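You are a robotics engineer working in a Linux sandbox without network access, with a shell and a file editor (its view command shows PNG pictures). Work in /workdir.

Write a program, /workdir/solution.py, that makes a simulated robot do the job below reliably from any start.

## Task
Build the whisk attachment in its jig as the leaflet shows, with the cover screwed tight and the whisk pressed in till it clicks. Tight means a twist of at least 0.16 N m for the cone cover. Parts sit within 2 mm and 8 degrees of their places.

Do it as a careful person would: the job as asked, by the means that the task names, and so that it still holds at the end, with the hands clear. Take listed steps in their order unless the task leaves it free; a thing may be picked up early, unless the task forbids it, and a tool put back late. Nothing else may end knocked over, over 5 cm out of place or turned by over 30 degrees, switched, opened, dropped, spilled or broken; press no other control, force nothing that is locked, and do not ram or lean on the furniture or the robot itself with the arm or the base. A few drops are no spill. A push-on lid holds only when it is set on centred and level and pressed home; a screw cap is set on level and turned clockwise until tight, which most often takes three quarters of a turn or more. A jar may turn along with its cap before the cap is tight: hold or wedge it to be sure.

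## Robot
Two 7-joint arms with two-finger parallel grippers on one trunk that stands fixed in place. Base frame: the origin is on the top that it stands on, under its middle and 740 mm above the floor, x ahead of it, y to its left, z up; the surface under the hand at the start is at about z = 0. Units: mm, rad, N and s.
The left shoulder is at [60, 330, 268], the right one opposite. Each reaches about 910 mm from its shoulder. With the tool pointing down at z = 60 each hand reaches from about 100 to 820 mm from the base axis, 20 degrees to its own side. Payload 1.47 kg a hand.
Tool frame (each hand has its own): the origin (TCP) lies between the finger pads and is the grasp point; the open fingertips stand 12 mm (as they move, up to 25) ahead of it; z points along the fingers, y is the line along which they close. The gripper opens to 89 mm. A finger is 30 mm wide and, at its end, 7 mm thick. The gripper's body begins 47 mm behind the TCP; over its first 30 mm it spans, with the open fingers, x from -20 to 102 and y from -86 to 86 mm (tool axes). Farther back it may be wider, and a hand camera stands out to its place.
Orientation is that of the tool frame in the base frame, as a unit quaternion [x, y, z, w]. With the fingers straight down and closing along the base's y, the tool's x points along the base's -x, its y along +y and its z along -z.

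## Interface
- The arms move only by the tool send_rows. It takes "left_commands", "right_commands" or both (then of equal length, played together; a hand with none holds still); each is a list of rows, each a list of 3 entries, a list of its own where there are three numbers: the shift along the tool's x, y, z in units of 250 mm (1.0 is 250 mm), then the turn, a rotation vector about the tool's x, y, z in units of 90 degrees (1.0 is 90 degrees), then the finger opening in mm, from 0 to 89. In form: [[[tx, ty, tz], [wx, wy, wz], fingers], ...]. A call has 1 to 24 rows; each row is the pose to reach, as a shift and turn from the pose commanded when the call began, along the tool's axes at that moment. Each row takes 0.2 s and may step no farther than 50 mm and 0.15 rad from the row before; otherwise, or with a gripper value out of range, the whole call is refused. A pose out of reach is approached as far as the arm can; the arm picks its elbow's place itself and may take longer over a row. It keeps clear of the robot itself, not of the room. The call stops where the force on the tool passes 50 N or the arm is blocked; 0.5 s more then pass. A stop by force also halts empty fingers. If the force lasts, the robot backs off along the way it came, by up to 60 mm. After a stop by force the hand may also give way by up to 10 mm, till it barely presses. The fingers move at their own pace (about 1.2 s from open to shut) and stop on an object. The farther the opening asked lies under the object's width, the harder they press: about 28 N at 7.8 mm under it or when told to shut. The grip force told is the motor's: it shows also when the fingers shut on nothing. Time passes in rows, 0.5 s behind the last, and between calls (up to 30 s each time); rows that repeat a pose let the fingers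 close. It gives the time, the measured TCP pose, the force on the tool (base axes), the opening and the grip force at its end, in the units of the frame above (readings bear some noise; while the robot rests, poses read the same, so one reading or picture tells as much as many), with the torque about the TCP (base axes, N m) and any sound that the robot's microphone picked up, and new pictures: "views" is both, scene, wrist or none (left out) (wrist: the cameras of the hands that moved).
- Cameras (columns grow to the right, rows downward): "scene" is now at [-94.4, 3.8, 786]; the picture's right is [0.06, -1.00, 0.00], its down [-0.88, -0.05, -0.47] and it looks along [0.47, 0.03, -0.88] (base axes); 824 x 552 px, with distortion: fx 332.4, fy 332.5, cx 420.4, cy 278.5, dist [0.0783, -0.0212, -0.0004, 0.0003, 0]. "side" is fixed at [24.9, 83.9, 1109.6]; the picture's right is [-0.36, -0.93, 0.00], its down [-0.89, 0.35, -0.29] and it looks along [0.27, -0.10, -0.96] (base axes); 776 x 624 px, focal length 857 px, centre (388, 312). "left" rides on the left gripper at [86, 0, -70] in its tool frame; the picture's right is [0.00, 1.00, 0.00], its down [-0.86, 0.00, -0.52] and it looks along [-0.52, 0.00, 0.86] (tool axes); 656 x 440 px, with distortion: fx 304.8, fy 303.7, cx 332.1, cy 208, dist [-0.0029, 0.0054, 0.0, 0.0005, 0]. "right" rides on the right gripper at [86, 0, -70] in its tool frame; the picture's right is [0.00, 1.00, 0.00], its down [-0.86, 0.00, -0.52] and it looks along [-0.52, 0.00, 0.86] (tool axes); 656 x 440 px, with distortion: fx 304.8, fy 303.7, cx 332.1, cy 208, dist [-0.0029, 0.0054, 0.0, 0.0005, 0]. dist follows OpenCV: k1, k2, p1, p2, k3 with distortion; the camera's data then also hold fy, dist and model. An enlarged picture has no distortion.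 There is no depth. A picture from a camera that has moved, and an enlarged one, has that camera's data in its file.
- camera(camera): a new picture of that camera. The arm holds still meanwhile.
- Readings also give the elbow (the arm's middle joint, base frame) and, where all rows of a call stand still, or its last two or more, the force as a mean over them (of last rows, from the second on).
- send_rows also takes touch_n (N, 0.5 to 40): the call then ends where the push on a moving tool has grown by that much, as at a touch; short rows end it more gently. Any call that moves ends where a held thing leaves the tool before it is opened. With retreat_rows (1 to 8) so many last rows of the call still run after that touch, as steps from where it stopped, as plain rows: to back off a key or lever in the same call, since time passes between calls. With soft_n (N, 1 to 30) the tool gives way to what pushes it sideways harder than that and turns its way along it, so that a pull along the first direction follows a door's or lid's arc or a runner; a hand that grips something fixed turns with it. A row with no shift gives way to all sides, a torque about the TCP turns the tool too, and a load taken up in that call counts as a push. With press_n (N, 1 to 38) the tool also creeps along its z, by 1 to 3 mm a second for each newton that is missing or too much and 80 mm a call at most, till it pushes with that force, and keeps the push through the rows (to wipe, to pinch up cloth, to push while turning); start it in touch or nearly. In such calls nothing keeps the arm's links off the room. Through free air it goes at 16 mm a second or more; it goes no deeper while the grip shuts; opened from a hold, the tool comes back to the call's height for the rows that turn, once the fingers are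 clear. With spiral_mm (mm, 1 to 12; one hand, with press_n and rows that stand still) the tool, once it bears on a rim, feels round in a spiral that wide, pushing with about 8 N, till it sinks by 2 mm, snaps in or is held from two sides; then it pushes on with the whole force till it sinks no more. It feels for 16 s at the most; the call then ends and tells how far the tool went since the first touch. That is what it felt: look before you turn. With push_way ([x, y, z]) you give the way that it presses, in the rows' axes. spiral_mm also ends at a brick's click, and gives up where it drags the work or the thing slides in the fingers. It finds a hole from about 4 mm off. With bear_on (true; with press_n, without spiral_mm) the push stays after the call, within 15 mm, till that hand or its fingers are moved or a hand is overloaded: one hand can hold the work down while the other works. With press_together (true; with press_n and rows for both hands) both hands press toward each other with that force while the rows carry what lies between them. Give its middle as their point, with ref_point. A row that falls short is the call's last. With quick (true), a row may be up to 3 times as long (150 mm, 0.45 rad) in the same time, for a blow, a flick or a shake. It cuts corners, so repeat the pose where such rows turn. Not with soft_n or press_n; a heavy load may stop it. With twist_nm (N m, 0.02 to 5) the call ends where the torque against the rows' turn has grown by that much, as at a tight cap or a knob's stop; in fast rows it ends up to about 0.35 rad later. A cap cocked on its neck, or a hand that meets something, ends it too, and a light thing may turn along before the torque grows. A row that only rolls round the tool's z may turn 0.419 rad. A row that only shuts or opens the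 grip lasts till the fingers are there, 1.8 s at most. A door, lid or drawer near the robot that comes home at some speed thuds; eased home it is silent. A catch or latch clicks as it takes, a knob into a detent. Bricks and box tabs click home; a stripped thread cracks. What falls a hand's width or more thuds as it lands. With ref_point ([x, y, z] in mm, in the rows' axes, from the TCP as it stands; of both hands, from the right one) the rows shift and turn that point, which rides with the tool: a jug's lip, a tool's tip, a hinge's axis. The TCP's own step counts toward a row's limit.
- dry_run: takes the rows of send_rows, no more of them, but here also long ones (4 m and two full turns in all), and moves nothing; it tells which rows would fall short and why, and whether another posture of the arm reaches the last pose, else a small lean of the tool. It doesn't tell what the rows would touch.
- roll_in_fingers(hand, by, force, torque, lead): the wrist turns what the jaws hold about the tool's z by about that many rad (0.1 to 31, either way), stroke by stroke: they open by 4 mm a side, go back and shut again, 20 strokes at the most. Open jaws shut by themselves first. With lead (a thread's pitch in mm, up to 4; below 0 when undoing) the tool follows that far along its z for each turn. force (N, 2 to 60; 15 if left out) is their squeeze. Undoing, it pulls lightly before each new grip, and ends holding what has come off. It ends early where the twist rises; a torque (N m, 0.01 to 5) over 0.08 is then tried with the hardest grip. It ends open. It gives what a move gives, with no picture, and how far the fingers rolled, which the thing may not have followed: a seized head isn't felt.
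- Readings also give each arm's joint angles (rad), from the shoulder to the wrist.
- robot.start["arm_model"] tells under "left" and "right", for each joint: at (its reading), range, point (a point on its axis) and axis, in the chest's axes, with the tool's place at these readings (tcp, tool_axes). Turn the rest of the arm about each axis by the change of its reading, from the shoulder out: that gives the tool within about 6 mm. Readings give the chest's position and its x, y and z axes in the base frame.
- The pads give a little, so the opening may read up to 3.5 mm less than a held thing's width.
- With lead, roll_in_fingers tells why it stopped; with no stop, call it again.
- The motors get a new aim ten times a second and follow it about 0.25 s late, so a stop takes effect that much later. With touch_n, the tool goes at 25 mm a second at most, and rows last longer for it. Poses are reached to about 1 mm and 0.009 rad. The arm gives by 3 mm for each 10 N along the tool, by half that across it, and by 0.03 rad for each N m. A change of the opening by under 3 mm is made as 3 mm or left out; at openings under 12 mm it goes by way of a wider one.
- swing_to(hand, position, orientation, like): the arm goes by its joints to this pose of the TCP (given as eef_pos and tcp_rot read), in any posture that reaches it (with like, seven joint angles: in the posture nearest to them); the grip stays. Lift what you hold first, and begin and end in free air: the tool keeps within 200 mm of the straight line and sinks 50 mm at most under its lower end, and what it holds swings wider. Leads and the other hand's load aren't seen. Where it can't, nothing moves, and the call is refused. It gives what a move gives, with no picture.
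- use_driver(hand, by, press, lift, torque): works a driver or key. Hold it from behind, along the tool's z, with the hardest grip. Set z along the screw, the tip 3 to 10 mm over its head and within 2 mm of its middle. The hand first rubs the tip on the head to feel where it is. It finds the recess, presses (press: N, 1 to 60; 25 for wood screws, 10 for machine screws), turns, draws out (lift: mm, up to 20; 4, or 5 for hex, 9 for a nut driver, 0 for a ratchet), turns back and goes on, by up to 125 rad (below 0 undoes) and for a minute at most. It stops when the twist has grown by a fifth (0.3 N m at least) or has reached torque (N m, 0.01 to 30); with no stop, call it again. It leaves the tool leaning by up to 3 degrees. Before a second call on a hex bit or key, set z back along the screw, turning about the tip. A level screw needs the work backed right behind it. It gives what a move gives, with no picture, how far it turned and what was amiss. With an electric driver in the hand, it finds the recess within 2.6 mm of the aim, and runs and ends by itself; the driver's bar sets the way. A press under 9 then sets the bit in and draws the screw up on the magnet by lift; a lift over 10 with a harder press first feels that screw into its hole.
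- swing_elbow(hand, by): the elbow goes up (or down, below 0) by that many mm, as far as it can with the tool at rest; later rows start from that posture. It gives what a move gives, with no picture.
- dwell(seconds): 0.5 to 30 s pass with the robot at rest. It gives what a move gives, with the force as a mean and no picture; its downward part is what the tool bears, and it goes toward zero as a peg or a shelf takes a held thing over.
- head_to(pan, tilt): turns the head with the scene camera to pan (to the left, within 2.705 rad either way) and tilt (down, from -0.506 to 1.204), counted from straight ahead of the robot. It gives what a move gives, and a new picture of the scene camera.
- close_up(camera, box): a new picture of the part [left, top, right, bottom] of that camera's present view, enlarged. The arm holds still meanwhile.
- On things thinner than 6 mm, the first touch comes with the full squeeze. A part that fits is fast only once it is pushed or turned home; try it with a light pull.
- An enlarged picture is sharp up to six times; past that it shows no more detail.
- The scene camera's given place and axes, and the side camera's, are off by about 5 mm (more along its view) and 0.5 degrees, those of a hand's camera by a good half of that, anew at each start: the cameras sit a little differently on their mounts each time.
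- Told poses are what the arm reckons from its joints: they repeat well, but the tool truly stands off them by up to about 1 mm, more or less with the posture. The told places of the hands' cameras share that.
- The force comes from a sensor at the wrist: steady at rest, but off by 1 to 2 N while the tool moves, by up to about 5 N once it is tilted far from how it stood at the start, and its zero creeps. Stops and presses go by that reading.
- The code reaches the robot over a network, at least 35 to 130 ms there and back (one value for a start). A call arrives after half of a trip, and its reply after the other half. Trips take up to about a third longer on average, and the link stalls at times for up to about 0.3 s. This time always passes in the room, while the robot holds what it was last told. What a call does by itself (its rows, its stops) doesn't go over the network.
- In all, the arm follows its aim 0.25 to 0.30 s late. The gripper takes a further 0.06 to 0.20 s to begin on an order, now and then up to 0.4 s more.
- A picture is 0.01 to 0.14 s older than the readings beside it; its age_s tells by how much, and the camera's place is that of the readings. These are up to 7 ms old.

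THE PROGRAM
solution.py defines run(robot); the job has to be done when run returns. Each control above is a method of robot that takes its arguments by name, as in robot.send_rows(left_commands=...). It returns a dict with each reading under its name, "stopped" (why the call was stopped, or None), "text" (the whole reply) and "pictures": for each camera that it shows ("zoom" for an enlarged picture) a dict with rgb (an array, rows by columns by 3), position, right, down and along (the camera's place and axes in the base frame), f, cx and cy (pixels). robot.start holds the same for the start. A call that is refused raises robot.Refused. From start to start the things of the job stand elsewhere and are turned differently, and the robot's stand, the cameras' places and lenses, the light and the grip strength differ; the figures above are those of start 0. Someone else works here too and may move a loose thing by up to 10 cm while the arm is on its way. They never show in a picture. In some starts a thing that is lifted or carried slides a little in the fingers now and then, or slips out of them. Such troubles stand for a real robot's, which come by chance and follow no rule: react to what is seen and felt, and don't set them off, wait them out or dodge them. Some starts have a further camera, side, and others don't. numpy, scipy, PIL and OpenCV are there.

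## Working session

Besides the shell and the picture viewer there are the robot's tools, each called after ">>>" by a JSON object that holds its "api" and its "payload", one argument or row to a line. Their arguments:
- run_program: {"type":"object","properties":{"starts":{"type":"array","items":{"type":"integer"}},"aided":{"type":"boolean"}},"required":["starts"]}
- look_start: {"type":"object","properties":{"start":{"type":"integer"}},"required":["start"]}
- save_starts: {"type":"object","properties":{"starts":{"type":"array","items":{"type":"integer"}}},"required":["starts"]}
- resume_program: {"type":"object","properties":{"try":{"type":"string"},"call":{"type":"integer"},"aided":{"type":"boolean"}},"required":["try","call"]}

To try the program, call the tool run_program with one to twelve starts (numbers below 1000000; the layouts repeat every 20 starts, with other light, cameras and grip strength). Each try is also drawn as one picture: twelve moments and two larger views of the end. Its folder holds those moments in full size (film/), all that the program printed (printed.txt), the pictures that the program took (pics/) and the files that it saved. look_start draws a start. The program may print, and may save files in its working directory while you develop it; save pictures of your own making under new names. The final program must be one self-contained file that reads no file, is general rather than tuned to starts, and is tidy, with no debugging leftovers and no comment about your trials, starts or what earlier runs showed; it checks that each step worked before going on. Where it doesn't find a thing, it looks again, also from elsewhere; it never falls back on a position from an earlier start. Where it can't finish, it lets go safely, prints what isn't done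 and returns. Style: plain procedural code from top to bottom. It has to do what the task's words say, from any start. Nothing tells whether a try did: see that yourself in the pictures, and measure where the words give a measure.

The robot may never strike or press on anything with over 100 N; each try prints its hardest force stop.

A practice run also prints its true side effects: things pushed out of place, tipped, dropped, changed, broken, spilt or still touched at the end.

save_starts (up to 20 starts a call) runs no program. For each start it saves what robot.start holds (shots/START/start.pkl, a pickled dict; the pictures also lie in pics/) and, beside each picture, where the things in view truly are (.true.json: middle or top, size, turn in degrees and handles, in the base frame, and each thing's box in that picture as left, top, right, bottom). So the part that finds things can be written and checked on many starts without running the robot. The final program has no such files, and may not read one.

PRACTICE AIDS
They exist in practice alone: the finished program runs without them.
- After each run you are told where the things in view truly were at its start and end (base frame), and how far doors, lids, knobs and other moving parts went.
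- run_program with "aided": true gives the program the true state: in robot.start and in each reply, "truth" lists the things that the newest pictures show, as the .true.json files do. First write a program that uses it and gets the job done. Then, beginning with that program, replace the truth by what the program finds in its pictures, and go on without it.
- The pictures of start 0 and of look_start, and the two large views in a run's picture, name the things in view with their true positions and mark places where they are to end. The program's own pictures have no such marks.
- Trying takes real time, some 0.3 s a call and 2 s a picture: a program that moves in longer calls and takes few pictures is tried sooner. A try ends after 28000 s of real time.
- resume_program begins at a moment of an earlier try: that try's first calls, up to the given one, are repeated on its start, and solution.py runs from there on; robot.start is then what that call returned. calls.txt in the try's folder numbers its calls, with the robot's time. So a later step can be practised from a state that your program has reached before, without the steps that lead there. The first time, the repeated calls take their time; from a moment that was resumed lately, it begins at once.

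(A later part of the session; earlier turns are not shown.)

>>> {"api": "run_program", "payload": {
  "starts": [220,223,232,233,234,235,236,237,238,239,241,244]
}}

```text
start 220: the program ran to its end; ended at 564 s after 324 calls; force stops 0; side effects: none; picture: runs/054_start220/film.png
truly, at the start (base frame, mm): gearbox cup middle [160.0, -28.0, 12.0], turned -45.0 degrees; wide bush middle [462.0, 75.0, 4.0], turned -163.0 degrees; sun pinion middle [327.0, -234.0, 15.0], turned -82.0 degrees; planet carrier middle [359.0, 106.0, 11.0], turned -119.0 degrees; planet gear middle [468.0, -50.0, 5.0], turned -40.0 degrees; planet gear middle [296.0, -136.0, 5.0], turned 113.0 degrees; planet gear middle [281.0, 22.0, 5.0], turned 93.0 degrees; ring gear middle [319.0, 199.0, 9.0], turned -178.0 degrees; output spindle middle [414.0, -417.0, 20.0], turned -125.0 degrees; spacer middle [372.0, -224.0, 4.0], turned 25.0 degrees; spindle bearing middle [235.0, -124.0, 4.0], turned -3.0 degrees; cone cover middle [225.0, 302.0, 26.0], turned -8.0 degrees; splash seal middle [335.0, 258.0, 4.0], turned -2.0 degrees; balloon whisk middle [540.0, -338.0, 16.0], turned 64.0 degrees; whisk holder middle [450.0, -250.0, 8.0], turned -90.0 degrees; leaflet middle [626.0, -1.0, 133.0], turned -92.0 degrees
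truly, at the end (base frame, mm): gearbox cup middle [380.0, -49.0, 20.0], turned -91.0 degrees; wide bush middle [380.0, -49.0, 28.0], turned -159.0 degrees; sun pinion middle [380.0, -49.0, 32.0], turned -82.0 degrees; planet carrier middle [380.0, -49.0, 40.0], turned -113.0 degrees; planet gear middle [379.0, -36.0, 42.0], turned -53.0 degrees; planet gear middle [392.0, -54.0, 42.0], turned 67.0 degrees; planet gear middle [369.0, -58.0, 42.0], turned 67.0 degrees; ring gear middle [380.0, -50.0, 38.0], turned 179.0 degrees; output spindle middle [381.0, -50.0, 67.0], turned -113.0 degrees; spacer middle [381.0, -49.0, 59.0], turned 24.0 degrees; spindle bearing middle [380.0, -50.0, 67.0], turned 1.0 degrees; cone cover middle [380.0, -49.0, 50.0], turned 101.0 degrees; splash seal middle [381.0, -49.0, 80.0], turned 6.0 degrees; balloon whisk middle [381.0, -50.0, 154.0], turned -74.0 degrees; whisk holder middle [450.0, -250.0, 8.0], turned -90.0 degrees
Done: the cover is tight and the whisk has clicked in.

start 223: the program ran to its end; ended at 1520 s after 554 calls; force stops 0; side effects: none; picture: runs/054_start223/film.png
truly, at the start (base frame, mm): gearbox cup middle [149.0, 206.0, 12.0], turned 130.0 degrees; wide bush middle [355.0, 203.0, 4.0], turned -149.0 degrees; sun pinion middle [187.0, -11.0, 15.0], turned 89.0 degrees; planet carrier middle [271.0, -147.0, 11.0], turned -33.0 degrees; planet gear middle [199.0, 41.0, 5.0], turned -129.0 degrees; planet gear middle [336.0, 118.0, 5.0], turned 177.0 degrees; planet gear middle [215.0, -174.0, 5.0], turned -29.0 degrees; ring gear middle [289.0, 234.0, 9.0], turned 97.0 degrees; output spindle middle [255.0, 154.0, 20.0], turned 115.0 degrees; spacer middle [380.0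, -15.0, 4.0], turned -27.0 degrees; spindle bearing middle [136.0, -262.0, 4.0], turned 167.0 degrees; cone cover middle [97.0, 53.0, 26.0], turned -169.0 degrees; splash seal middle [375.0, 295.0, 4.0], turned -77.0 degrees; balloon whisk middle [322.0, 59.0, 21.0], turned -180.0 degrees; leaflet middle [533.0, 25.0, 133.0], turned -91.0 degrees; whisk holder middle [350.0, -200.0, 8.0], turned -90.0 degrees
truly, at the end (base frame, mm): gearbox cup middle [280.0, 0.0, 20.0], turned 90.0 degrees; wide bush middle [280.0, 0.0, 28.0], turned -176.0 degrees; sun pinion middle [280.0, 1.0, 32.0], turned 93.0 degrees; planet carrier middle [280.0, 1.0, 40.0], turned -34.0 degrees; planet gear middle [287.0, 11.0, 42.0], turned -132.0 degrees; planet gear middle [267.0, 2.0, 42.0], turned -163.0 degrees; planet gear middle [286.0, -11.0, 42.0], turned -13.0 degrees; ring gear middle [280.0, 1.0, 38.0], turned 103.0 degrees; output spindle middle [280.0, 0.0, 67.0], turned 85.0 degrees; spacer middle [343.0, -10.0, 4.0], turned -15.0 degrees; spindle bearing middle [136.0, -262.0, 4.0], turned 167.0 degrees; cone cover middle [96.0, 68.0, 26.0], turned -161.0 degrees; splash seal middle [375.0, 295.0, 4.0], turned -77.0 degrees; balloon whisk middle [194.0, 160.0, 15.0], turned 45.0 degrees; whisk holder middle [350.0, -200.0, 8.0], turned -90.0 degrees
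Looking again: the bush isn't where it was seen
Looking again: the bush slipped out of the fingers
Looking again: the spacer slipped out of the fingers
The spacer is found again.
Looking again: the spacer isn't where it was seen
The spacer is found again.
Looking again: the spacer isn't where it was seen
GAVE UP

start 232: the program ran to its end; ended at 821 s after 430 calls; force stops 0; side effects: none; picture: runs/054_start232/film.png
truly, at the start (base frame, mm): gearbox cup middle [290.0, 112.0, 12.0], turned -129.0 degrees; wide bush middle [273.0, 13.0, 4.0], turned -151.0 degrees; sun pinion middle [510.0, -397.0, 15.0], turned -166.0 degrees; planet carrier middle [221.0, -61.0, 11.0], turned 153.0 degrees; planet gear middle [411.0, -258.0, 5.0], turned -155.0 degrees; planet gear middle [191.0, -284.0, 5.0], turned 169.0 degrees; planet gear middle [289.0, -328.0, 5.0], turned 124.0 degrees; ring gear middle [127.0, 82.0, 9.0], turned 70.0 degrees; output spindle middle [501.0, -182.0, 20.0], turned 6.0 degrees; spacer middle [457.0, -6.0, 4.0], turned 16.0 degrees; spindle bearing middle [301.0, -102.0, 4.0], turned -113.0 degrees; cone cover middle [363.0, -317.0, 26.0], turned -172.0 degrees; splash seal middle [387.0, -41.0, 4.0], turned 16.0 degrees; balloon whisk middle [282.0, -184.0, 17.0], turned 153.0 degrees; whisk holder middle [450.0, -350.0, 8.0], turned -90.0 degrees; leaflet middle [633.0, -43.0, 133.0], turned -90.0 degrees
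truly, at the end (base frame, mm): gearbox cup middle [380.0, -149.0, 20.0], turned -91.0 degrees; wide bush middle [380.0, -150.0, 28.0], turned -136.0 degrees; sun pinion middle [380.0, -149.0, 32.0], turned -155.0 degrees; planet carrier middle [380.0, -149.0, 40.0], turned 149.0 degrees; planet gear middle [393.0, -150.0, 42.0], turned -150.0 degrees; planet gear middle [373.0, -161.0, 42.0], turned -53.0 degrees; planet gear middle [374.0, -138.0, 42.0], turned 153.0 degrees; ring gear middle [380.0, -149.0, 38.0], turned 109.0 degrees; output spindle middle [380.0, -150.0, 67.0], turned 148.0 degrees; spacer middle [380.0, -149.0, 59.0], turned 22.0 degrees; spindle bearing middle [380.0, -150.0, 67.0], turned -150.0 degrees; cone cover middle [380.0, -149.0, 50.0], turned -160.0 degrees; splash seal middle [380.0, -149.0, 80.0], turned 28.0 degrees; balloon whisk middle [380.0, -150.0, 154.0], turned -67.0 degrees; whisk holder middle [450.0, -350.0, 8.0], turned -90.0 degrees
Looking again: the spindle slipped out of the fingers
Looking again: the fingers didn't get down to the spindle
Looking again: the spindle isn't where it was seen
Looking again: the whisk slipped out of the fingers
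Done: the cover is tight and the whisk has clicked in.

start 233: the program ran to its end; ended at 565 s after 348 calls; force stops 0; side effects: none; picture: runs/054_start233/film.png
truly, at the start (base frame, mm): gearbox cup middle [395.0, 300.0, 12.0], turned 58.0 degrees; wide bush middle [295.0, 42.0, 4.0], turned 50.0 degrees; sun pinion middle [463.0, 12.0, 15.0], turned 41.0 degrees; planet carrier middle [207.0, 35.0, 11.0], turned 21.0 degrees; planet gear middle [388.0, -198.0, 5.0], turned 63.0 degrees; planet gear middle [354.0, -155.0, 5.0], turned -52.0 degrees; planet gear middle [357.0, -107.0, 5.0], turned 162.0 degrees; ring gear middle [378.0, 121.0, 9.0], turned 162.0 degrees; output spindle middle [406.0, -311.0, 20.0], turned -121.0 degrees; spacer middle [254.0, -100.0, 4.0], turned 109.0 degrees; spindle bearing middle [107.0, -160.0, 4.0], turned -180.0 degrees; cone cover middle [95.0, 112.0, 26.0], turned 152.0 degrees; splash seal middle [301.0, -61.0, 4.0], turned -13.0 degrees; balloon whisk middle [425.0, -67.0, 20.0], turned 165.0 degrees; whisk holder middle [450.0, -200.0, 8.0], turned -90.0 degrees; leaflet middle [630.0, 18.0, 133.0], turned -91.0 degrees
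truly, at the end (base frame, mm): gearbox cup middle [380.0, 0.0, 20.0], turned 89.0 degrees; wide bush middle [380.0, 0.0, 28.0], turned 60.0 degrees; sun pinion middle [380.0, 0.0, 32.0], turned 41.0 degrees; planet carrier middle [380.0, 0.0, 40.0], turned 14.0 degrees; planet gear middle [370.0, -9.0, 42.0], turned 73.0 degrees; planet gear middle [393.0, -4.0, 42.0], turned -85.0 degrees; planet gear middle [376.0, 13.0, 42.0], turned 179.0 degrees; ring gear middle [380.0, 0.0, 38.0], turned 163.0 degrees; output spindle middle [380.0, 0.0, 67.0], turned -106.0 degrees; spacer middle [380.0, 0.0, 59.0], turned 98.0 degrees; spindle bearing middle [380.0, -1.0, 67.0], turned -115.0 degrees; cone cover middle [380.0, 0.0, 50.0], turned -180.0 degrees; splash seal middle [380.0, 0.0, 80.0], turned -44.0 degrees; balloon whisk middle [380.0, 0.0, 154.0], turned -45.0 degrees; whisk holder middle [450.0, -200.0, 8.0], turned -90.0 degrees
Done: the cover is tight and the whisk has clicked in.

start 234: the program ran to its end; ended at 711 s after 406 calls; force stops 0; side effects: none; picture: runs/054_start234/film.png
truly, at the start (base frame, mm): gearbox cup middle [176.0, 250.0, 12.0], turned 146.0 degrees; wide bush middle [181.0, 58.0, 4.0], turned 45.0 degrees; sun pinion middle [128.0, -9.0, 15.0], turned -111.0 degrees; planet carrier middle [81.0, 36.0, 11.0], turned -174.0 degrees; planet gear middle [389.0, 21.0, 5.0], turned -18.0 degrees; planet gear middle [159.0, -194.0, 5.0], turned -16.0 degrees; planet gear middle [196.0, -138.0, 5.0], turned -69.0 degrees; ring gear middle [244.0, 337.0, 9.0], turned 73.0 degrees; output spindle middle [243.0, 118.0, 20.0], turned 85.0 degrees; spacer middle [134.0, 51.0, 4.0], turned 23.0 degrees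; spindle bearing middle [100.0, -183.0, 4.0], turned 157.0 degrees; cone cover middle [368.0, 287.0, 26.0], turned 89.0 degrees; splash seal middle [352.0, 104.0, 4.0], turned 125.0 degrees; balloon whisk middle [389.0, -48.0, 15.0], turned -2.0 degrees; leaflet middle [527.0, 32.0, 133.0], turned -91.0 degrees; whisk holder middle [350.0, -200.0, 8.0], turned -90.0 degrees
truly, at the end (base frame, mm): gearbox cup middle [280.0, 0.0, 20.0], turned 89.0 degrees; wide bush middle [281.0, 0.0, 28.0], turned 37.0 degrees; sun pinion middle [280.0, 0.0, 32.0], turned 11.0 degrees; planet carrier middle [280.0, 0.0, 40.0], turned 22.0 degrees; planet gear middle [272.0, -11.0, 42.0], turned -18.0 degrees; planet gear middle [294.0, -2.0, 42.0], turned 63.0 degrees; planet gear middle [276.0, 13.0, 42.0], turned -48.0 degrees; ring gear middle [281.0, 0.0, 38.0], turned 107.0 degrees; output spindle middle [281.0, 0.0, 67.0], turned 22.0 degrees; spacer middle [281.0, 0.0, 59.0], turned -30.0 degrees; spindle bearing middle [281.0, 0.0, 67.0], turned -161.0 degrees; cone cover middle [280.0, 0.0, 50.0], turned 88.0 degrees; splash seal middle [281.0, 0.0, 80.0], turned 124.0 degrees; balloon whisk middle [281.0, 0.0, 154.0], turned -36.0 degrees; whisk holder middle [350.0, -200.0, 8.0], turned -90.0 degrees
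Done: the cover is tight and the whisk has clicked in.

start 235: the program ran to its end; ended at 551 s after 312 calls; force stops 0; side effects: none; picture: runs/054_start235/film.png
truly, at the start (base frame, mm): gearbox cup middle [351.0, 101.0, 12.0], turned 154.0 degrees; wide bush middle [145.0, 89.0, 4.0], turned -46.0 degrees; sun pinion middle [271.0, -238.0, 15.0], turned 42.0 degrees; planet carrier middle [200.0, 250.0, 11.0], turned 133.0 degrees; planet gear middle [301.0, -139.0, 5.0], turned 143.0 degrees; planet gear middle [471.0, -60.0, 5.0], turned -102.0 degrees; planet gear middle [346.0, -167.0, 5.0], turned 151.0 degrees; ring gear middle [222.0, -60.0, 9.0], turned 168.0 degrees; output spindle middle [379.0, -334.0, 20.0], turned 61.0 degrees; spacer middle [277.0, 17.0, 4.0], turned -161.0 degrees; spindle bearing middle [263.0, -353.0, 4.0], turned -143.0 degrees; cone cover middle [336.0, 288.0, 26.0], turned -143.0 degrees; splash seal middle [331.0, 206.0, 4.0], turned -157.0 degrees; balloon whisk middle [480.0, -424.0, 15.0], turned 44.0 degrees; leaflet middle [623.0, -76.0, 133.0], turned -87.0 degrees; whisk holder middle [450.0, -250.0, 8.0], turned -90.0 degrees
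truly, at the end (base frame, mm): gearbox cup middle [380.0, -50.0, 20.0], turned 91.0 degrees; wide bush middle [380.0, -50.0, 28.0], turned 7.0 degrees; sun pinion middle [379.0, -50.0, 32.0], turned 50.0 degrees; planet carrier middle [379.0, -49.0, 40.0], turned -170.0 degrees; planet gear middle [367.0, -45.0, 42.0], turned 97.0 degrees; planet gear middle [389.0, -41.0, 42.0], turned -63.0 degrees; planet gear middle [381.0, -63.0, 42.0], turned 159.0 degrees; ring gear middle [379.0, -49.0, 38.0], turned 163.0 degrees; output spindle middle [379.0, -49.0, 67.0], turned 71.0 degrees; spacer middle [379.0, -49.0, 59.0], turned -136.0 degrees; spindle bearing middle [379.0, -49.0, 67.0], turned -145.0 degrees; cone cover middle [380.0, -50.0, 50.0], turned -138.0 degrees; splash seal middle [379.0, -49.0, 80.0], turned -167.0 degrees; balloon whisk middle [379.0, -49.0, 154.0], turned -101.0 degrees; whisk holder middle [450.0, -250.0, 8.0], turned -90.0 degrees
Done: the cover is tight and the whisk has clicked in.

start 236: the program ran to its end; ended at 602 s after 344 calls; force stops 0; side effects: none; picture: runs/054_start236/film.png
truly, at the start (base frame, mm): gearbox cup middle [265.0, -36.0, 12.0], turned 15.0 degrees; wide bush middle [96.0, 48.0, 4.0], turned 72.0 degrees; sun pinion middle [475.0, -211.0, 15.0], turned 65.0 degrees; planet carrier middle [299.0, 303.0, 11.0], turned 46.0 degrees; planet gear middle [173.0, 252.0, 5.0], turned -61.0 degrees; planet gear middle [356.0, -45.0, 5.0], turned -104.0 degrees; planet gear middle [420.0, -265.0, 5.0], turned -93.0 degrees; ring gear middle [271.0, 474.0, 9.0], turned -54.0 degrees; output spindle middle [164.0, 88.0, 20.0], turned -16.0 degrees; spacer middle [242.0, 55.0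, 4.0], turned -122.0 degrees; spindle bearing middle [227.0, -311.0, 4.0], turned 111.0 degrees; cone cover middle [249.0, 230.0, 26.0], turned 2.0 degrees; splash seal middle [379.0, 150.0, 4.0], turned -144.0 degrees; balloon whisk middle [267.0, -201.0, 16.0], turned -156.0 degrees; leaflet middle [566.0, 77.0, 133.0], turned -90.0 degrees; whisk holder middle [400.0, -150.0, 8.0], turned -90.0 degrees
truly, at the end (base frame, mm): gearbox cup middle [330.0, 50.0, 20.0], turned -90.0 degrees; wide bush middle [330.0, 50.0, 28.0], turned -83.0 degrees; sun pinion middle [330.0, 50.0, 32.0], turned 64.0 degrees; planet carrier middle [330.0, 50.0, 40.0], turned 45.0 degrees; planet gear middle [321.0, 60.0, 42.0], turned -105.0 degrees; planet gear middle [343.0, 54.0, 42.0], turned -152.0 degrees; planet gear middle [327.0, 37.0, 42.0], turned -126.0 degrees; ring gear middle [331.0, 50.0, 38.0], turned -71.0 degrees; output spindle middle [331.0, 50.0, 67.0], turned 44.0 degrees; spacer middle [331.0, 50.0, 59.0], turned -128.0 degrees; spindle bearing middle [331.0, 50.0, 67.0], turned 9.0 degrees; cone cover middle [330.0, 50.0, 50.0], turned 10.0 degrees; splash seal middle [331.0, 50.0, 80.0], turned -126.0 degrees; balloon whisk middle [331.0, 50.0, 154.0], turned 91.0 degrees; whisk holder middle [400.0, -150.0, 8.0], turned -90.0 degrees
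Done: the cover is tight and the whisk has clicked in.

start 237: the program ran to its end; ended at 713 s after 397 calls; force stops 0; side effects: none; picture: runs/054_start237/film.png
truly, at the start (base frame, mm): gearbox cup middle [117.0, 220.0, 12.0], turned 23.0 degrees; wide bush middle [68.0, -115.0, 4.0], turned -134.0 degrees; sun pinion middle [114.0, -167.0, 15.0], turned 31.0 degrees; planet carrier middle [148.0, -116.0, 11.0], turned 151.0 degrees; planet gear middle [296.0, -166.0, 5.0], turned -114.0 degrees; planet gear middle [188.0, -311.0, 5.0], turned 165.0 degrees; planet gear middle [224.0, -185.0, 5.0], turned 171.0 degrees; ring gear middle [367.0, 117.0, 9.0], turned 139.0 degrees; output spindle middle [205.0, -368.0, 20.0], turned -79.0 degrees; spacer middle [267.0, 84.0, 4.0], turned -75.0 degrees; spindle bearing middle [367.0, -7.0, 4.0], turned -140.0 degrees; cone cover middle [257.0, 185.0, 26.0], turned 74.0 degrees; splash seal middle [362.0, 273.0, 4.0], turned -91.0 degrees; balloon whisk middle [364.0, -7.0, 23.0], turned 123.0 degrees; leaflet middle [524.0, -30.0, 133.0], turned -90.0 degrees; whisk holder middle [350.0, -250.0, 8.0], turned -90.0 degrees
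truly, at the end (base frame, mm): gearbox cup middle [280.0, -50.0, 20.0], turned 89.0 degrees; wide bush middle [280.0, -50.0, 28.0], turned -158.0 degrees; sun pinion middle [280.0, -49.0, 32.0], turned 99.0 degrees; planet carrier middle [281.0, -50.0, 40.0], turned 147.0 degrees; planet gear middle [294.0, -50.0, 42.0], turned -163.0 degrees; planet gear middle [274.0, -61.0, 42.0], turned -105.0 degrees; planet gear middle [275.0, -38.0, 42.0], turned -177.0 degrees; ring gear middle [281.0, -50.0, 38.0], turned 132.0 degrees; output spindle middle [281.0, -49.0, 67.0], turned 26.0 degrees; spacer middle [281.0, -49.0, 59.0], turned -83.0 degrees; spindle bearing middle [281.0, -49.0, 67.0], turned -138.0 degrees; cone cover middle [280.0, -50.0, 50.0], turned 80.0 degrees; splash seal middle [281.0, -49.0, 80.0], turned -88.0 degrees; balloon whisk middle [281.0, -49.0, 154.0], turned 55.0 degrees; whisk holder middle [350.0, -250.0, 8.0], turned -90.0 degrees
Done: the cover is tight and the whisk has clicked in.

start 238: the program ran to its end; ended at 521 s after 309 calls; force stops 0; side effects: none; picture: runs/054_start238/film.png
truly, at the start (base frame, mm): gearbox cup middle [436.0, 118.0, 12.0], turned -160.0 degrees; wide bush middle [340.0, -185.0, 4.0], turned 43.0 degrees; sun pinion middle [456.0, -92.0, 15.0], turned -46.0 degrees; planet carrier middle [346.0, 117.0, 11.0], turned 64.0 degrees; planet gear middle [201.0, 77.0, 5.0], turned -55.0 degrees; planet gear middle [265.0, 22.0, 5.0], turned 112.0 degrees; planet gear middle [376.0, -123.0, 5.0], turned 91.0 degrees; ring gear middle [320.0, 397.0, 9.0], turned 143.0 degrees; output spindle middle [276.0, -100.0, 20.0], turned 86.0 degrees; spacer middle [230.0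, -47.0, 4.0], turned -106.0 degrees; spindle bearing middle [490.0, -10.0, 4.0], turned -85.0 degrees; cone cover middle [298.0, 235.0, 26.0], turned -150.0 degrees; splash seal middle [282.0, 61.0, 4.0], turned 25.0 degrees; balloon whisk middle [265.0, -365.0, 15.0], turned -106.0 degrees; whisk holder middle [450.0, -200.0, 8.0], turned -90.0 degrees; leaflet middle [628.0, 17.0, 133.0], turned -89.0 degrees
truly, at the end (base frame, mm): gearbox cup middle [380.0, 0.0, 20.0], turned -91.0 degrees; wide bush middle [380.0, 0.0, 28.0], turned 59.0 degrees; sun pinion middle [380.0, 0.0, 32.0], turned -37.0 degrees; planet carrier middle [381.0, 0.0, 40.0], turned 56.0 degrees; planet gear middle [380.0, -13.0, 42.0], turned -29.0 degrees; planet gear middle [392.0, 6.0, 42.0], turned 56.0 degrees; planet gear middle [370.0, 8.0, 42.0], turned 112.0 degrees; ring gear middle [380.0, -1.0, 38.0], turned 137.0 degrees; output spindle middle [381.0, 0.0, 67.0], turned 56.0 degrees; spacer middle [380.0, 0.0, 59.0], turned -106.0 degrees; spindle bearing middle [380.0, 0.0, 67.0], turned -80.0 degrees; cone cover middle [380.0, 0.0, 50.0], turned -144.0 degrees; splash seal middle [381.0, 0.0, 80.0], turned 37.0 degrees; balloon whisk middle [381.0, 0.0, 154.0], turned -90.0 degrees; whisk holder middle [450.0, -200.0, 8.0], turned -90.0 degrees
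Done: the cover is tight and the whisk has clicked in.

start 239: the program ran to its end; ended at 559 s after 345 calls; force stops 0; side effects: none; picture: runs/054_start239/film.png
truly, at the start (base frame, mm): gearbox cup middle [206.0, 20.0, 12.0], turned 58.0 degrees; wide bush middle [290.0, 299.0, 4.0], turned 14.0 degrees; sun pinion middle [123.0, -88.0, 15.0], turned 79.0 degrees; planet carrier middle [419.0, 163.0, 11.0], turned -106.0 degrees; planet gear middle [281.0, 78.0, 5.0], turned -92.0 degrees; planet gear middle [299.0, -26.0, 5.0], turned -31.0 degrees; planet gear middle [298.0, 39.0, 5.0], turned -43.0 degrees; ring gear middle [358.0, 89.0, 9.0], turned -105.0 degrees; output spindle middle [335.0, -107.0, 20.0], turned 77.0 degrees; spacer middle [220.0, -124.0, 4.0], turned 155.0 degrees; spindle bearing middle [182.0, -54.0, 4.0], turned -18.0 degrees; cone cover middle [206.0, 338.0, 26.0], turned -10.0 degrees; splash seal middle [186.0, 219.0, 4.0], turned 119.0 degrees; balloon whisk middle [148.0, -229.0, 16.0], turned -172.0 degrees; leaflet middle [615.0, -13.0, 133.0], turned -94.0 degrees; whisk holder middle [450.0, -200.0, 8.0], turned -90.0 degrees
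truly, at the end (base frame, mm): gearbox cup middle [380.0, 0.0, 20.0], turned 89.0 degrees; wide bush middle [380.0, 0.0, 28.0], turned 7.0 degrees; sun pinion middle [380.0, 0.0, 32.0], turned 26.0 degrees; planet carrier middle [380.0, 0.0, 40.0], turned -106.0 degrees; planet gear middle [371.0, -10.0, 42.0], turned -115.0 degrees; planet gear middle [377.0, 12.0, 42.0], turned -55.0 degrees; planet gear middle [393.0, -4.0, 42.0], turned -38.0 degrees; ring gear middle [380.0, 0.0, 38.0], turned -109.0 degrees; output spindle middle [380.0, -1.0, 67.0], turned 134.0 degrees; spacer middle [380.0, -1.0, 59.0], turned 164.0 degrees; spindle bearing middle [380.0, 0.0, 67.0], turned -23.0 degrees; cone cover middle [380.0, 0.0, 50.0], turned -100.0 degrees; splash seal middle [380.0, 0.0, 80.0], turned 77.0 degrees; balloon whisk middle [380.0, -1.0, 154.0], turned 92.0 degrees; whisk holder middle [450.0, -200.0, 8.0], turned -90.0 degrees
Done: the cover is tight and the whisk has clicked in.

start 241: the program ran to its end; ended at 504 s after 310 calls; force stops 0; side effects: none; picture: runs/054_start241/film.png
truly, at the start (base frame, mm): gearbox cup middle [362.0, 392.0, 12.0], turned 92.0 degrees; wide bush middle [269.0, 265.0, 4.0], turned 97.0 degrees; sun pinion middle [277.0, -167.0, 15.0], turned -82.0 degrees; planet carrier middle [450.0, 150.0, 11.0], turned 101.0 degrees; planet gear middle [277.0, 204.0, 5.0], turned -96.0 degrees; planet gear middle [286.0, 149.0, 5.0], turned -78.0 degrees; planet gear middle [327.0, 172.0, 5.0], turned -171.0 degrees; ring gear middle [474.0, 73.0, 9.0], turned 127.0 degrees; output spindle middle [146.0, 172.0, 20.0], turned 132.0 degrees; spacer middle [292.0, -28.0, 4.0], turned 6.0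 degrees; spindle bearing middle [287.0, 52.0, 4.0], turned -168.0 degrees; cone cover middle [341.0, 226.0, 26.0], turned 2.0 degrees; splash seal middle [185.0, -17.0, 4.0], turned -27.0 degrees; balloon whisk middle [459.0, -19.0, 15.0], turned 106.0 degrees; whisk holder middle [450.0, -150.0, 8.0], turned -90.0 degrees; leaflet middle [624.0, 70.0, 133.0], turned -90.0 degrees
truly, at the end (base frame, mm): gearbox cup middle [380.0, 50.0, 20.0], turned 89.0 degrees; wide bush middle [380.0, 50.0, 28.0], turned 91.0 degrees; sun pinion middle [380.0, 50.0, 32.0], turned -92.0 degrees; planet carrier middle [380.0, 50.0, 40.0], turned 104.0 degrees; planet gear middle [367.0, 47.0, 42.0], turned -85.0 degrees; planet gear middle [389.0, 40.0, 42.0], turned -89.0 degrees; planet gear middle [384.0, 63.0, 42.0], turned 122.0 degrees; ring gear middle [380.0, 50.0, 38.0], turned 121.0 degrees; output spindle middle [380.0, 51.0, 67.0], turned 105.0 degrees; spacer middle [380.0, 51.0, 59.0], turned -3.0 degrees; spindle bearing middle [380.0, 50.0, 67.0], turned -175.0 degrees; cone cover middle [380.0, 50.0, 50.0], turned 14.0 degrees; splash seal middle [380.0, 51.0, 80.0], turned -33.0 degrees; balloon whisk middle [380.0, 51.0, 154.0], turned 96.0 degrees
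Done: the cover is tight and the whisk has clicked in.

start 244: the program ran to its end; ended at 609 s after 338 calls; force stops 0; side effects: none; picture: runs/054_start244/film.png
truly, at the start (base frame, mm): gearbox cup middle [347.0, 148.0, 12.0], turned 20.0 degrees; wide bush middle [79.0, -54.0, 4.0], turned 122.0 degrees; sun pinion middle [486.0, 22.0, 15.0], turned 110.0 degrees; planet carrier middle [189.0, 107.0, 11.0], turned 114.0 degrees; planet gear middle [460.0, 90.0, 5.0], turned -77.0 degrees; planet gear middle [481.0, -45.0, 5.0], turned -23.0 degrees; planet gear middle [240.0, 78.0, 5.0], turned 87.0 degrees; ring gear middle [347.0, 235.0, 9.0], turned 40.0 degrees; output spindle middle [508.0, -326.0, 20.0], turned -31.0 degrees; spacer middle [184.0, -185.0, 4.0], turned 111.0 degrees; spindle bearing middle [560.0, -259.0, 4.0], turned -54.0 degrees; cone cover middle [244.0, 341.0, 26.0], turned -173.0 degrees; splash seal middle [269.0, 22.0, 4.0], turned -100.0 degrees; balloon whisk middle [405.0, -142.0, 15.0], turned 137.0 degrees; whisk holder middle [431.0, -222.0, 8.0], turned -88.0 degrees; leaflet middle [624.0, 20.0, 133.0], turned -90.0 degrees
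truly, at the end (base frame, mm): gearbox cup middle [380.0, 0.0, 20.0], turned 89.0 degrees; wide bush middle [380.0, 0.0, 28.0], turned -79.0 degrees; sun pinion middle [380.0, 0.0, 32.0], turned 102.0 degrees; planet carrier middle [380.0, -1.0, 40.0], turned 114.0 degrees; planet gear middle [390.0, -9.0, 42.0], turned -94.0 degrees; planet gear middle [382.0, 13.0, 42.0], turned -22.0 degrees; planet gear middle [368.0, -6.0, 42.0], turned 114.0 degrees; ring gear middle [380.0, 0.0, 38.0], turned 34.0 degrees; output spindle middle [380.0, -1.0, 67.0], turned -6.0 degrees; spacer middle [380.0, -1.0, 59.0], turned 142.0 degrees; spindle bearing middle [380.0, -1.0, 67.0], turned 160.0 degrees; cone cover middle [380.0, 0.0, 50.0], turned -146.0 degrees; splash seal middle [380.0, -1.0, 80.0], turned -105.0 degrees; balloon whisk middle [380.0, -1.0, 154.0], turned -88.0 degrees; whisk holder middle [431.0, -222.0, 8.0], turned -88.0 degrees
Done: the cover is tight and the whisk has clicked in.
```

```bash
cd /workdir; grep -v "srch\|swin\|head\|dry" runs/054_start223/log.txt | grep -v "   fit" | sed 's/ T .* g / g /' | awk -F'[][]' '$2>=300' | grep -v "\] send" | cut -c1-200; grep -n "spacer slipped" -B8 runs/054_start223/log.txt | sed 's/ T .* g / g /' | cut -c1-170
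```

```text
[309] MARK 9 fitted
[309] >> take spacer
[315] TROUBLE the spacer isn't where it was seen
[315] MARK trouble
[315] >> survey
[327] NOTED 15s whisk 209 -98 T83; cover 98 53; bearing 136 -261; seal 376 295 MISSING ['spacer']
[327] >> look_in_place spacer
[332] >> look_closely spacer
[342] >> look_closely spacer
[352] >> look_around spacer
[362] NOTED 7s  MISSING ['spacer']
[373] NOTED 7s  MISSING ['spacer']
[383] NOTED 14s  MISSING ['spacer']
[392] NOTED 15s  MISSING ['spacer']
[401] NOTED 2s  MISSING ['spacer']
[410] NOTED 5s  MISSING ['spacer']
[419] NOTED 7s  MISSING ['spacer']
[428] NOTED 7s  MISSING ['spacer']
[428] >> take whisk
[434] >> put_down right
[440] MARK 9 fitted
[440] >> survey
[453] NOTED 17s whisk 263 124 T83; cover 96 68; bearing 136 -261; seal 376 295 MISSING ['spacer']
[453] >> look_in_place spacer
[457] >> look_closely spacer
[467] >> look_closely spacer
[477] >> look_around spacer
[487] NOTED 7s  MISSING ['spacer']
[498] NOTED 6s  MISSING ['spacer']
[509] NOTED 12s  MISSING ['spacer']
[518] NOTED 11s  MISSING ['spacer']
[527] NOTED 3s  MISSING ['spacer']
[536] NOTED 3s  MISSING ['spacer']
[545] NOTED 7s  MISSING ['spacer']
[554] NOTED 6s  MISSING ['spacer']
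[554] TROUBLE the spacer is nowhere to be seen
[554] MARK trouble
309-[246]   srch 84 spacer 379.7 -15.7 0.1 y-0.0 t0.0 s 0.9
310-[247] send r 478.1 379.7 -15.8 36.9 y-45.2 l-0.1 F -0.4 0.1 0.0 g 0.1 w 31.9  
311-[248] send r 479.1 379.8 -15.6 27.9 y-45.6 l-0.1 F -0.1 0.1 0.1 g 0.0 w 31.9 touch=4 
312-[249] send r 480.5 380.1 -15.8 24.8 y-45.5 l-0.1 F -0.5 -0.5 0.8 g 0.0 w 31.5 touch=3 stopped in row 3 (right hand): TOUCH
313-[250] send r 481.7 380.1 -15.7 27.3 y-45.5 l-0.2 F -0.2 -0.1 0.0 g 0.0 w 31.9  
314-[251] send r 483.3 380.1 -15.7 27.2 y-45.5 l-0.2 F -0.2 0.0 0.0 g 28.6 w 17.7  
315-[251] >> line_up right 0
316-[252] send r 485.2 319.3 -9.8 121.3 y-21.1 l-0.2 F -0.3 0.0 0.0 g 22.6 w 0.0  stopped in row 7 (right hand): the held thing left the tool; the commanded pose is now t
317:[252] TROUBLE the spacer slipped out of the fingers
```

```bash
cd /workdir; ls; ls dev dev/src; wc -l dev/src/*.py; ls -d */054* 2>/dev/null | head -20
```

```text
__pycache__
dev
log.txt
pics
runs
shots
solution.py
start0
tmp
dev:
build.py
cal0.py
cal1.py
dataset.py
debug.py
drops.py
e1.py
e2.py
e3.py
e4.py
ed.py
geo.py
kin.py
lg.sh
lib0.py
lint.py
mock.py
mock_extra.py
mont.py
overview.py
prof.py
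refine.py
refine2.py
replay.py
show.py
src
src_bak1
src_bak10
src_bak11
src_bak2
src_bak3
src_bak4
src_bak5
src_bak6
src_bak7
src_bak8
src_bak9
story.sh
sv.py
t_close.py
t_gear.py
t_scene.py
t_whisk.py
t_wide.py
t_wide2.py
truth.py
vis0.py
wh.py
x1.py
x10.py
x11.py
x12.py
x13.py
x14.py
x2.py
x3.py
x4.py
x5.py
x6.py
x7.py
x8.py
x9.py

dev/src:
10_models.py
20_vision.py
30_motion.py
40_room.py
50_find.py
60_steps.py
70_job.py
   297 dev/src/10_models.py
   199 dev/src/20_vision.py
   148 dev/src/30_motion.py
   188 dev/src/40_room.py
   476 dev/src/50_find.py
   669 dev/src/60_steps.py
   109 dev/src/70_job.py
  2086 total
runs/054_start220
runs/054_start223
runs/054_start232
runs/054_start233
runs/054_start234
runs/054_start235
runs/054_start236
runs/054_start237
runs/054_start238
runs/054_start239
runs/054_start241
runs/054_start244
```

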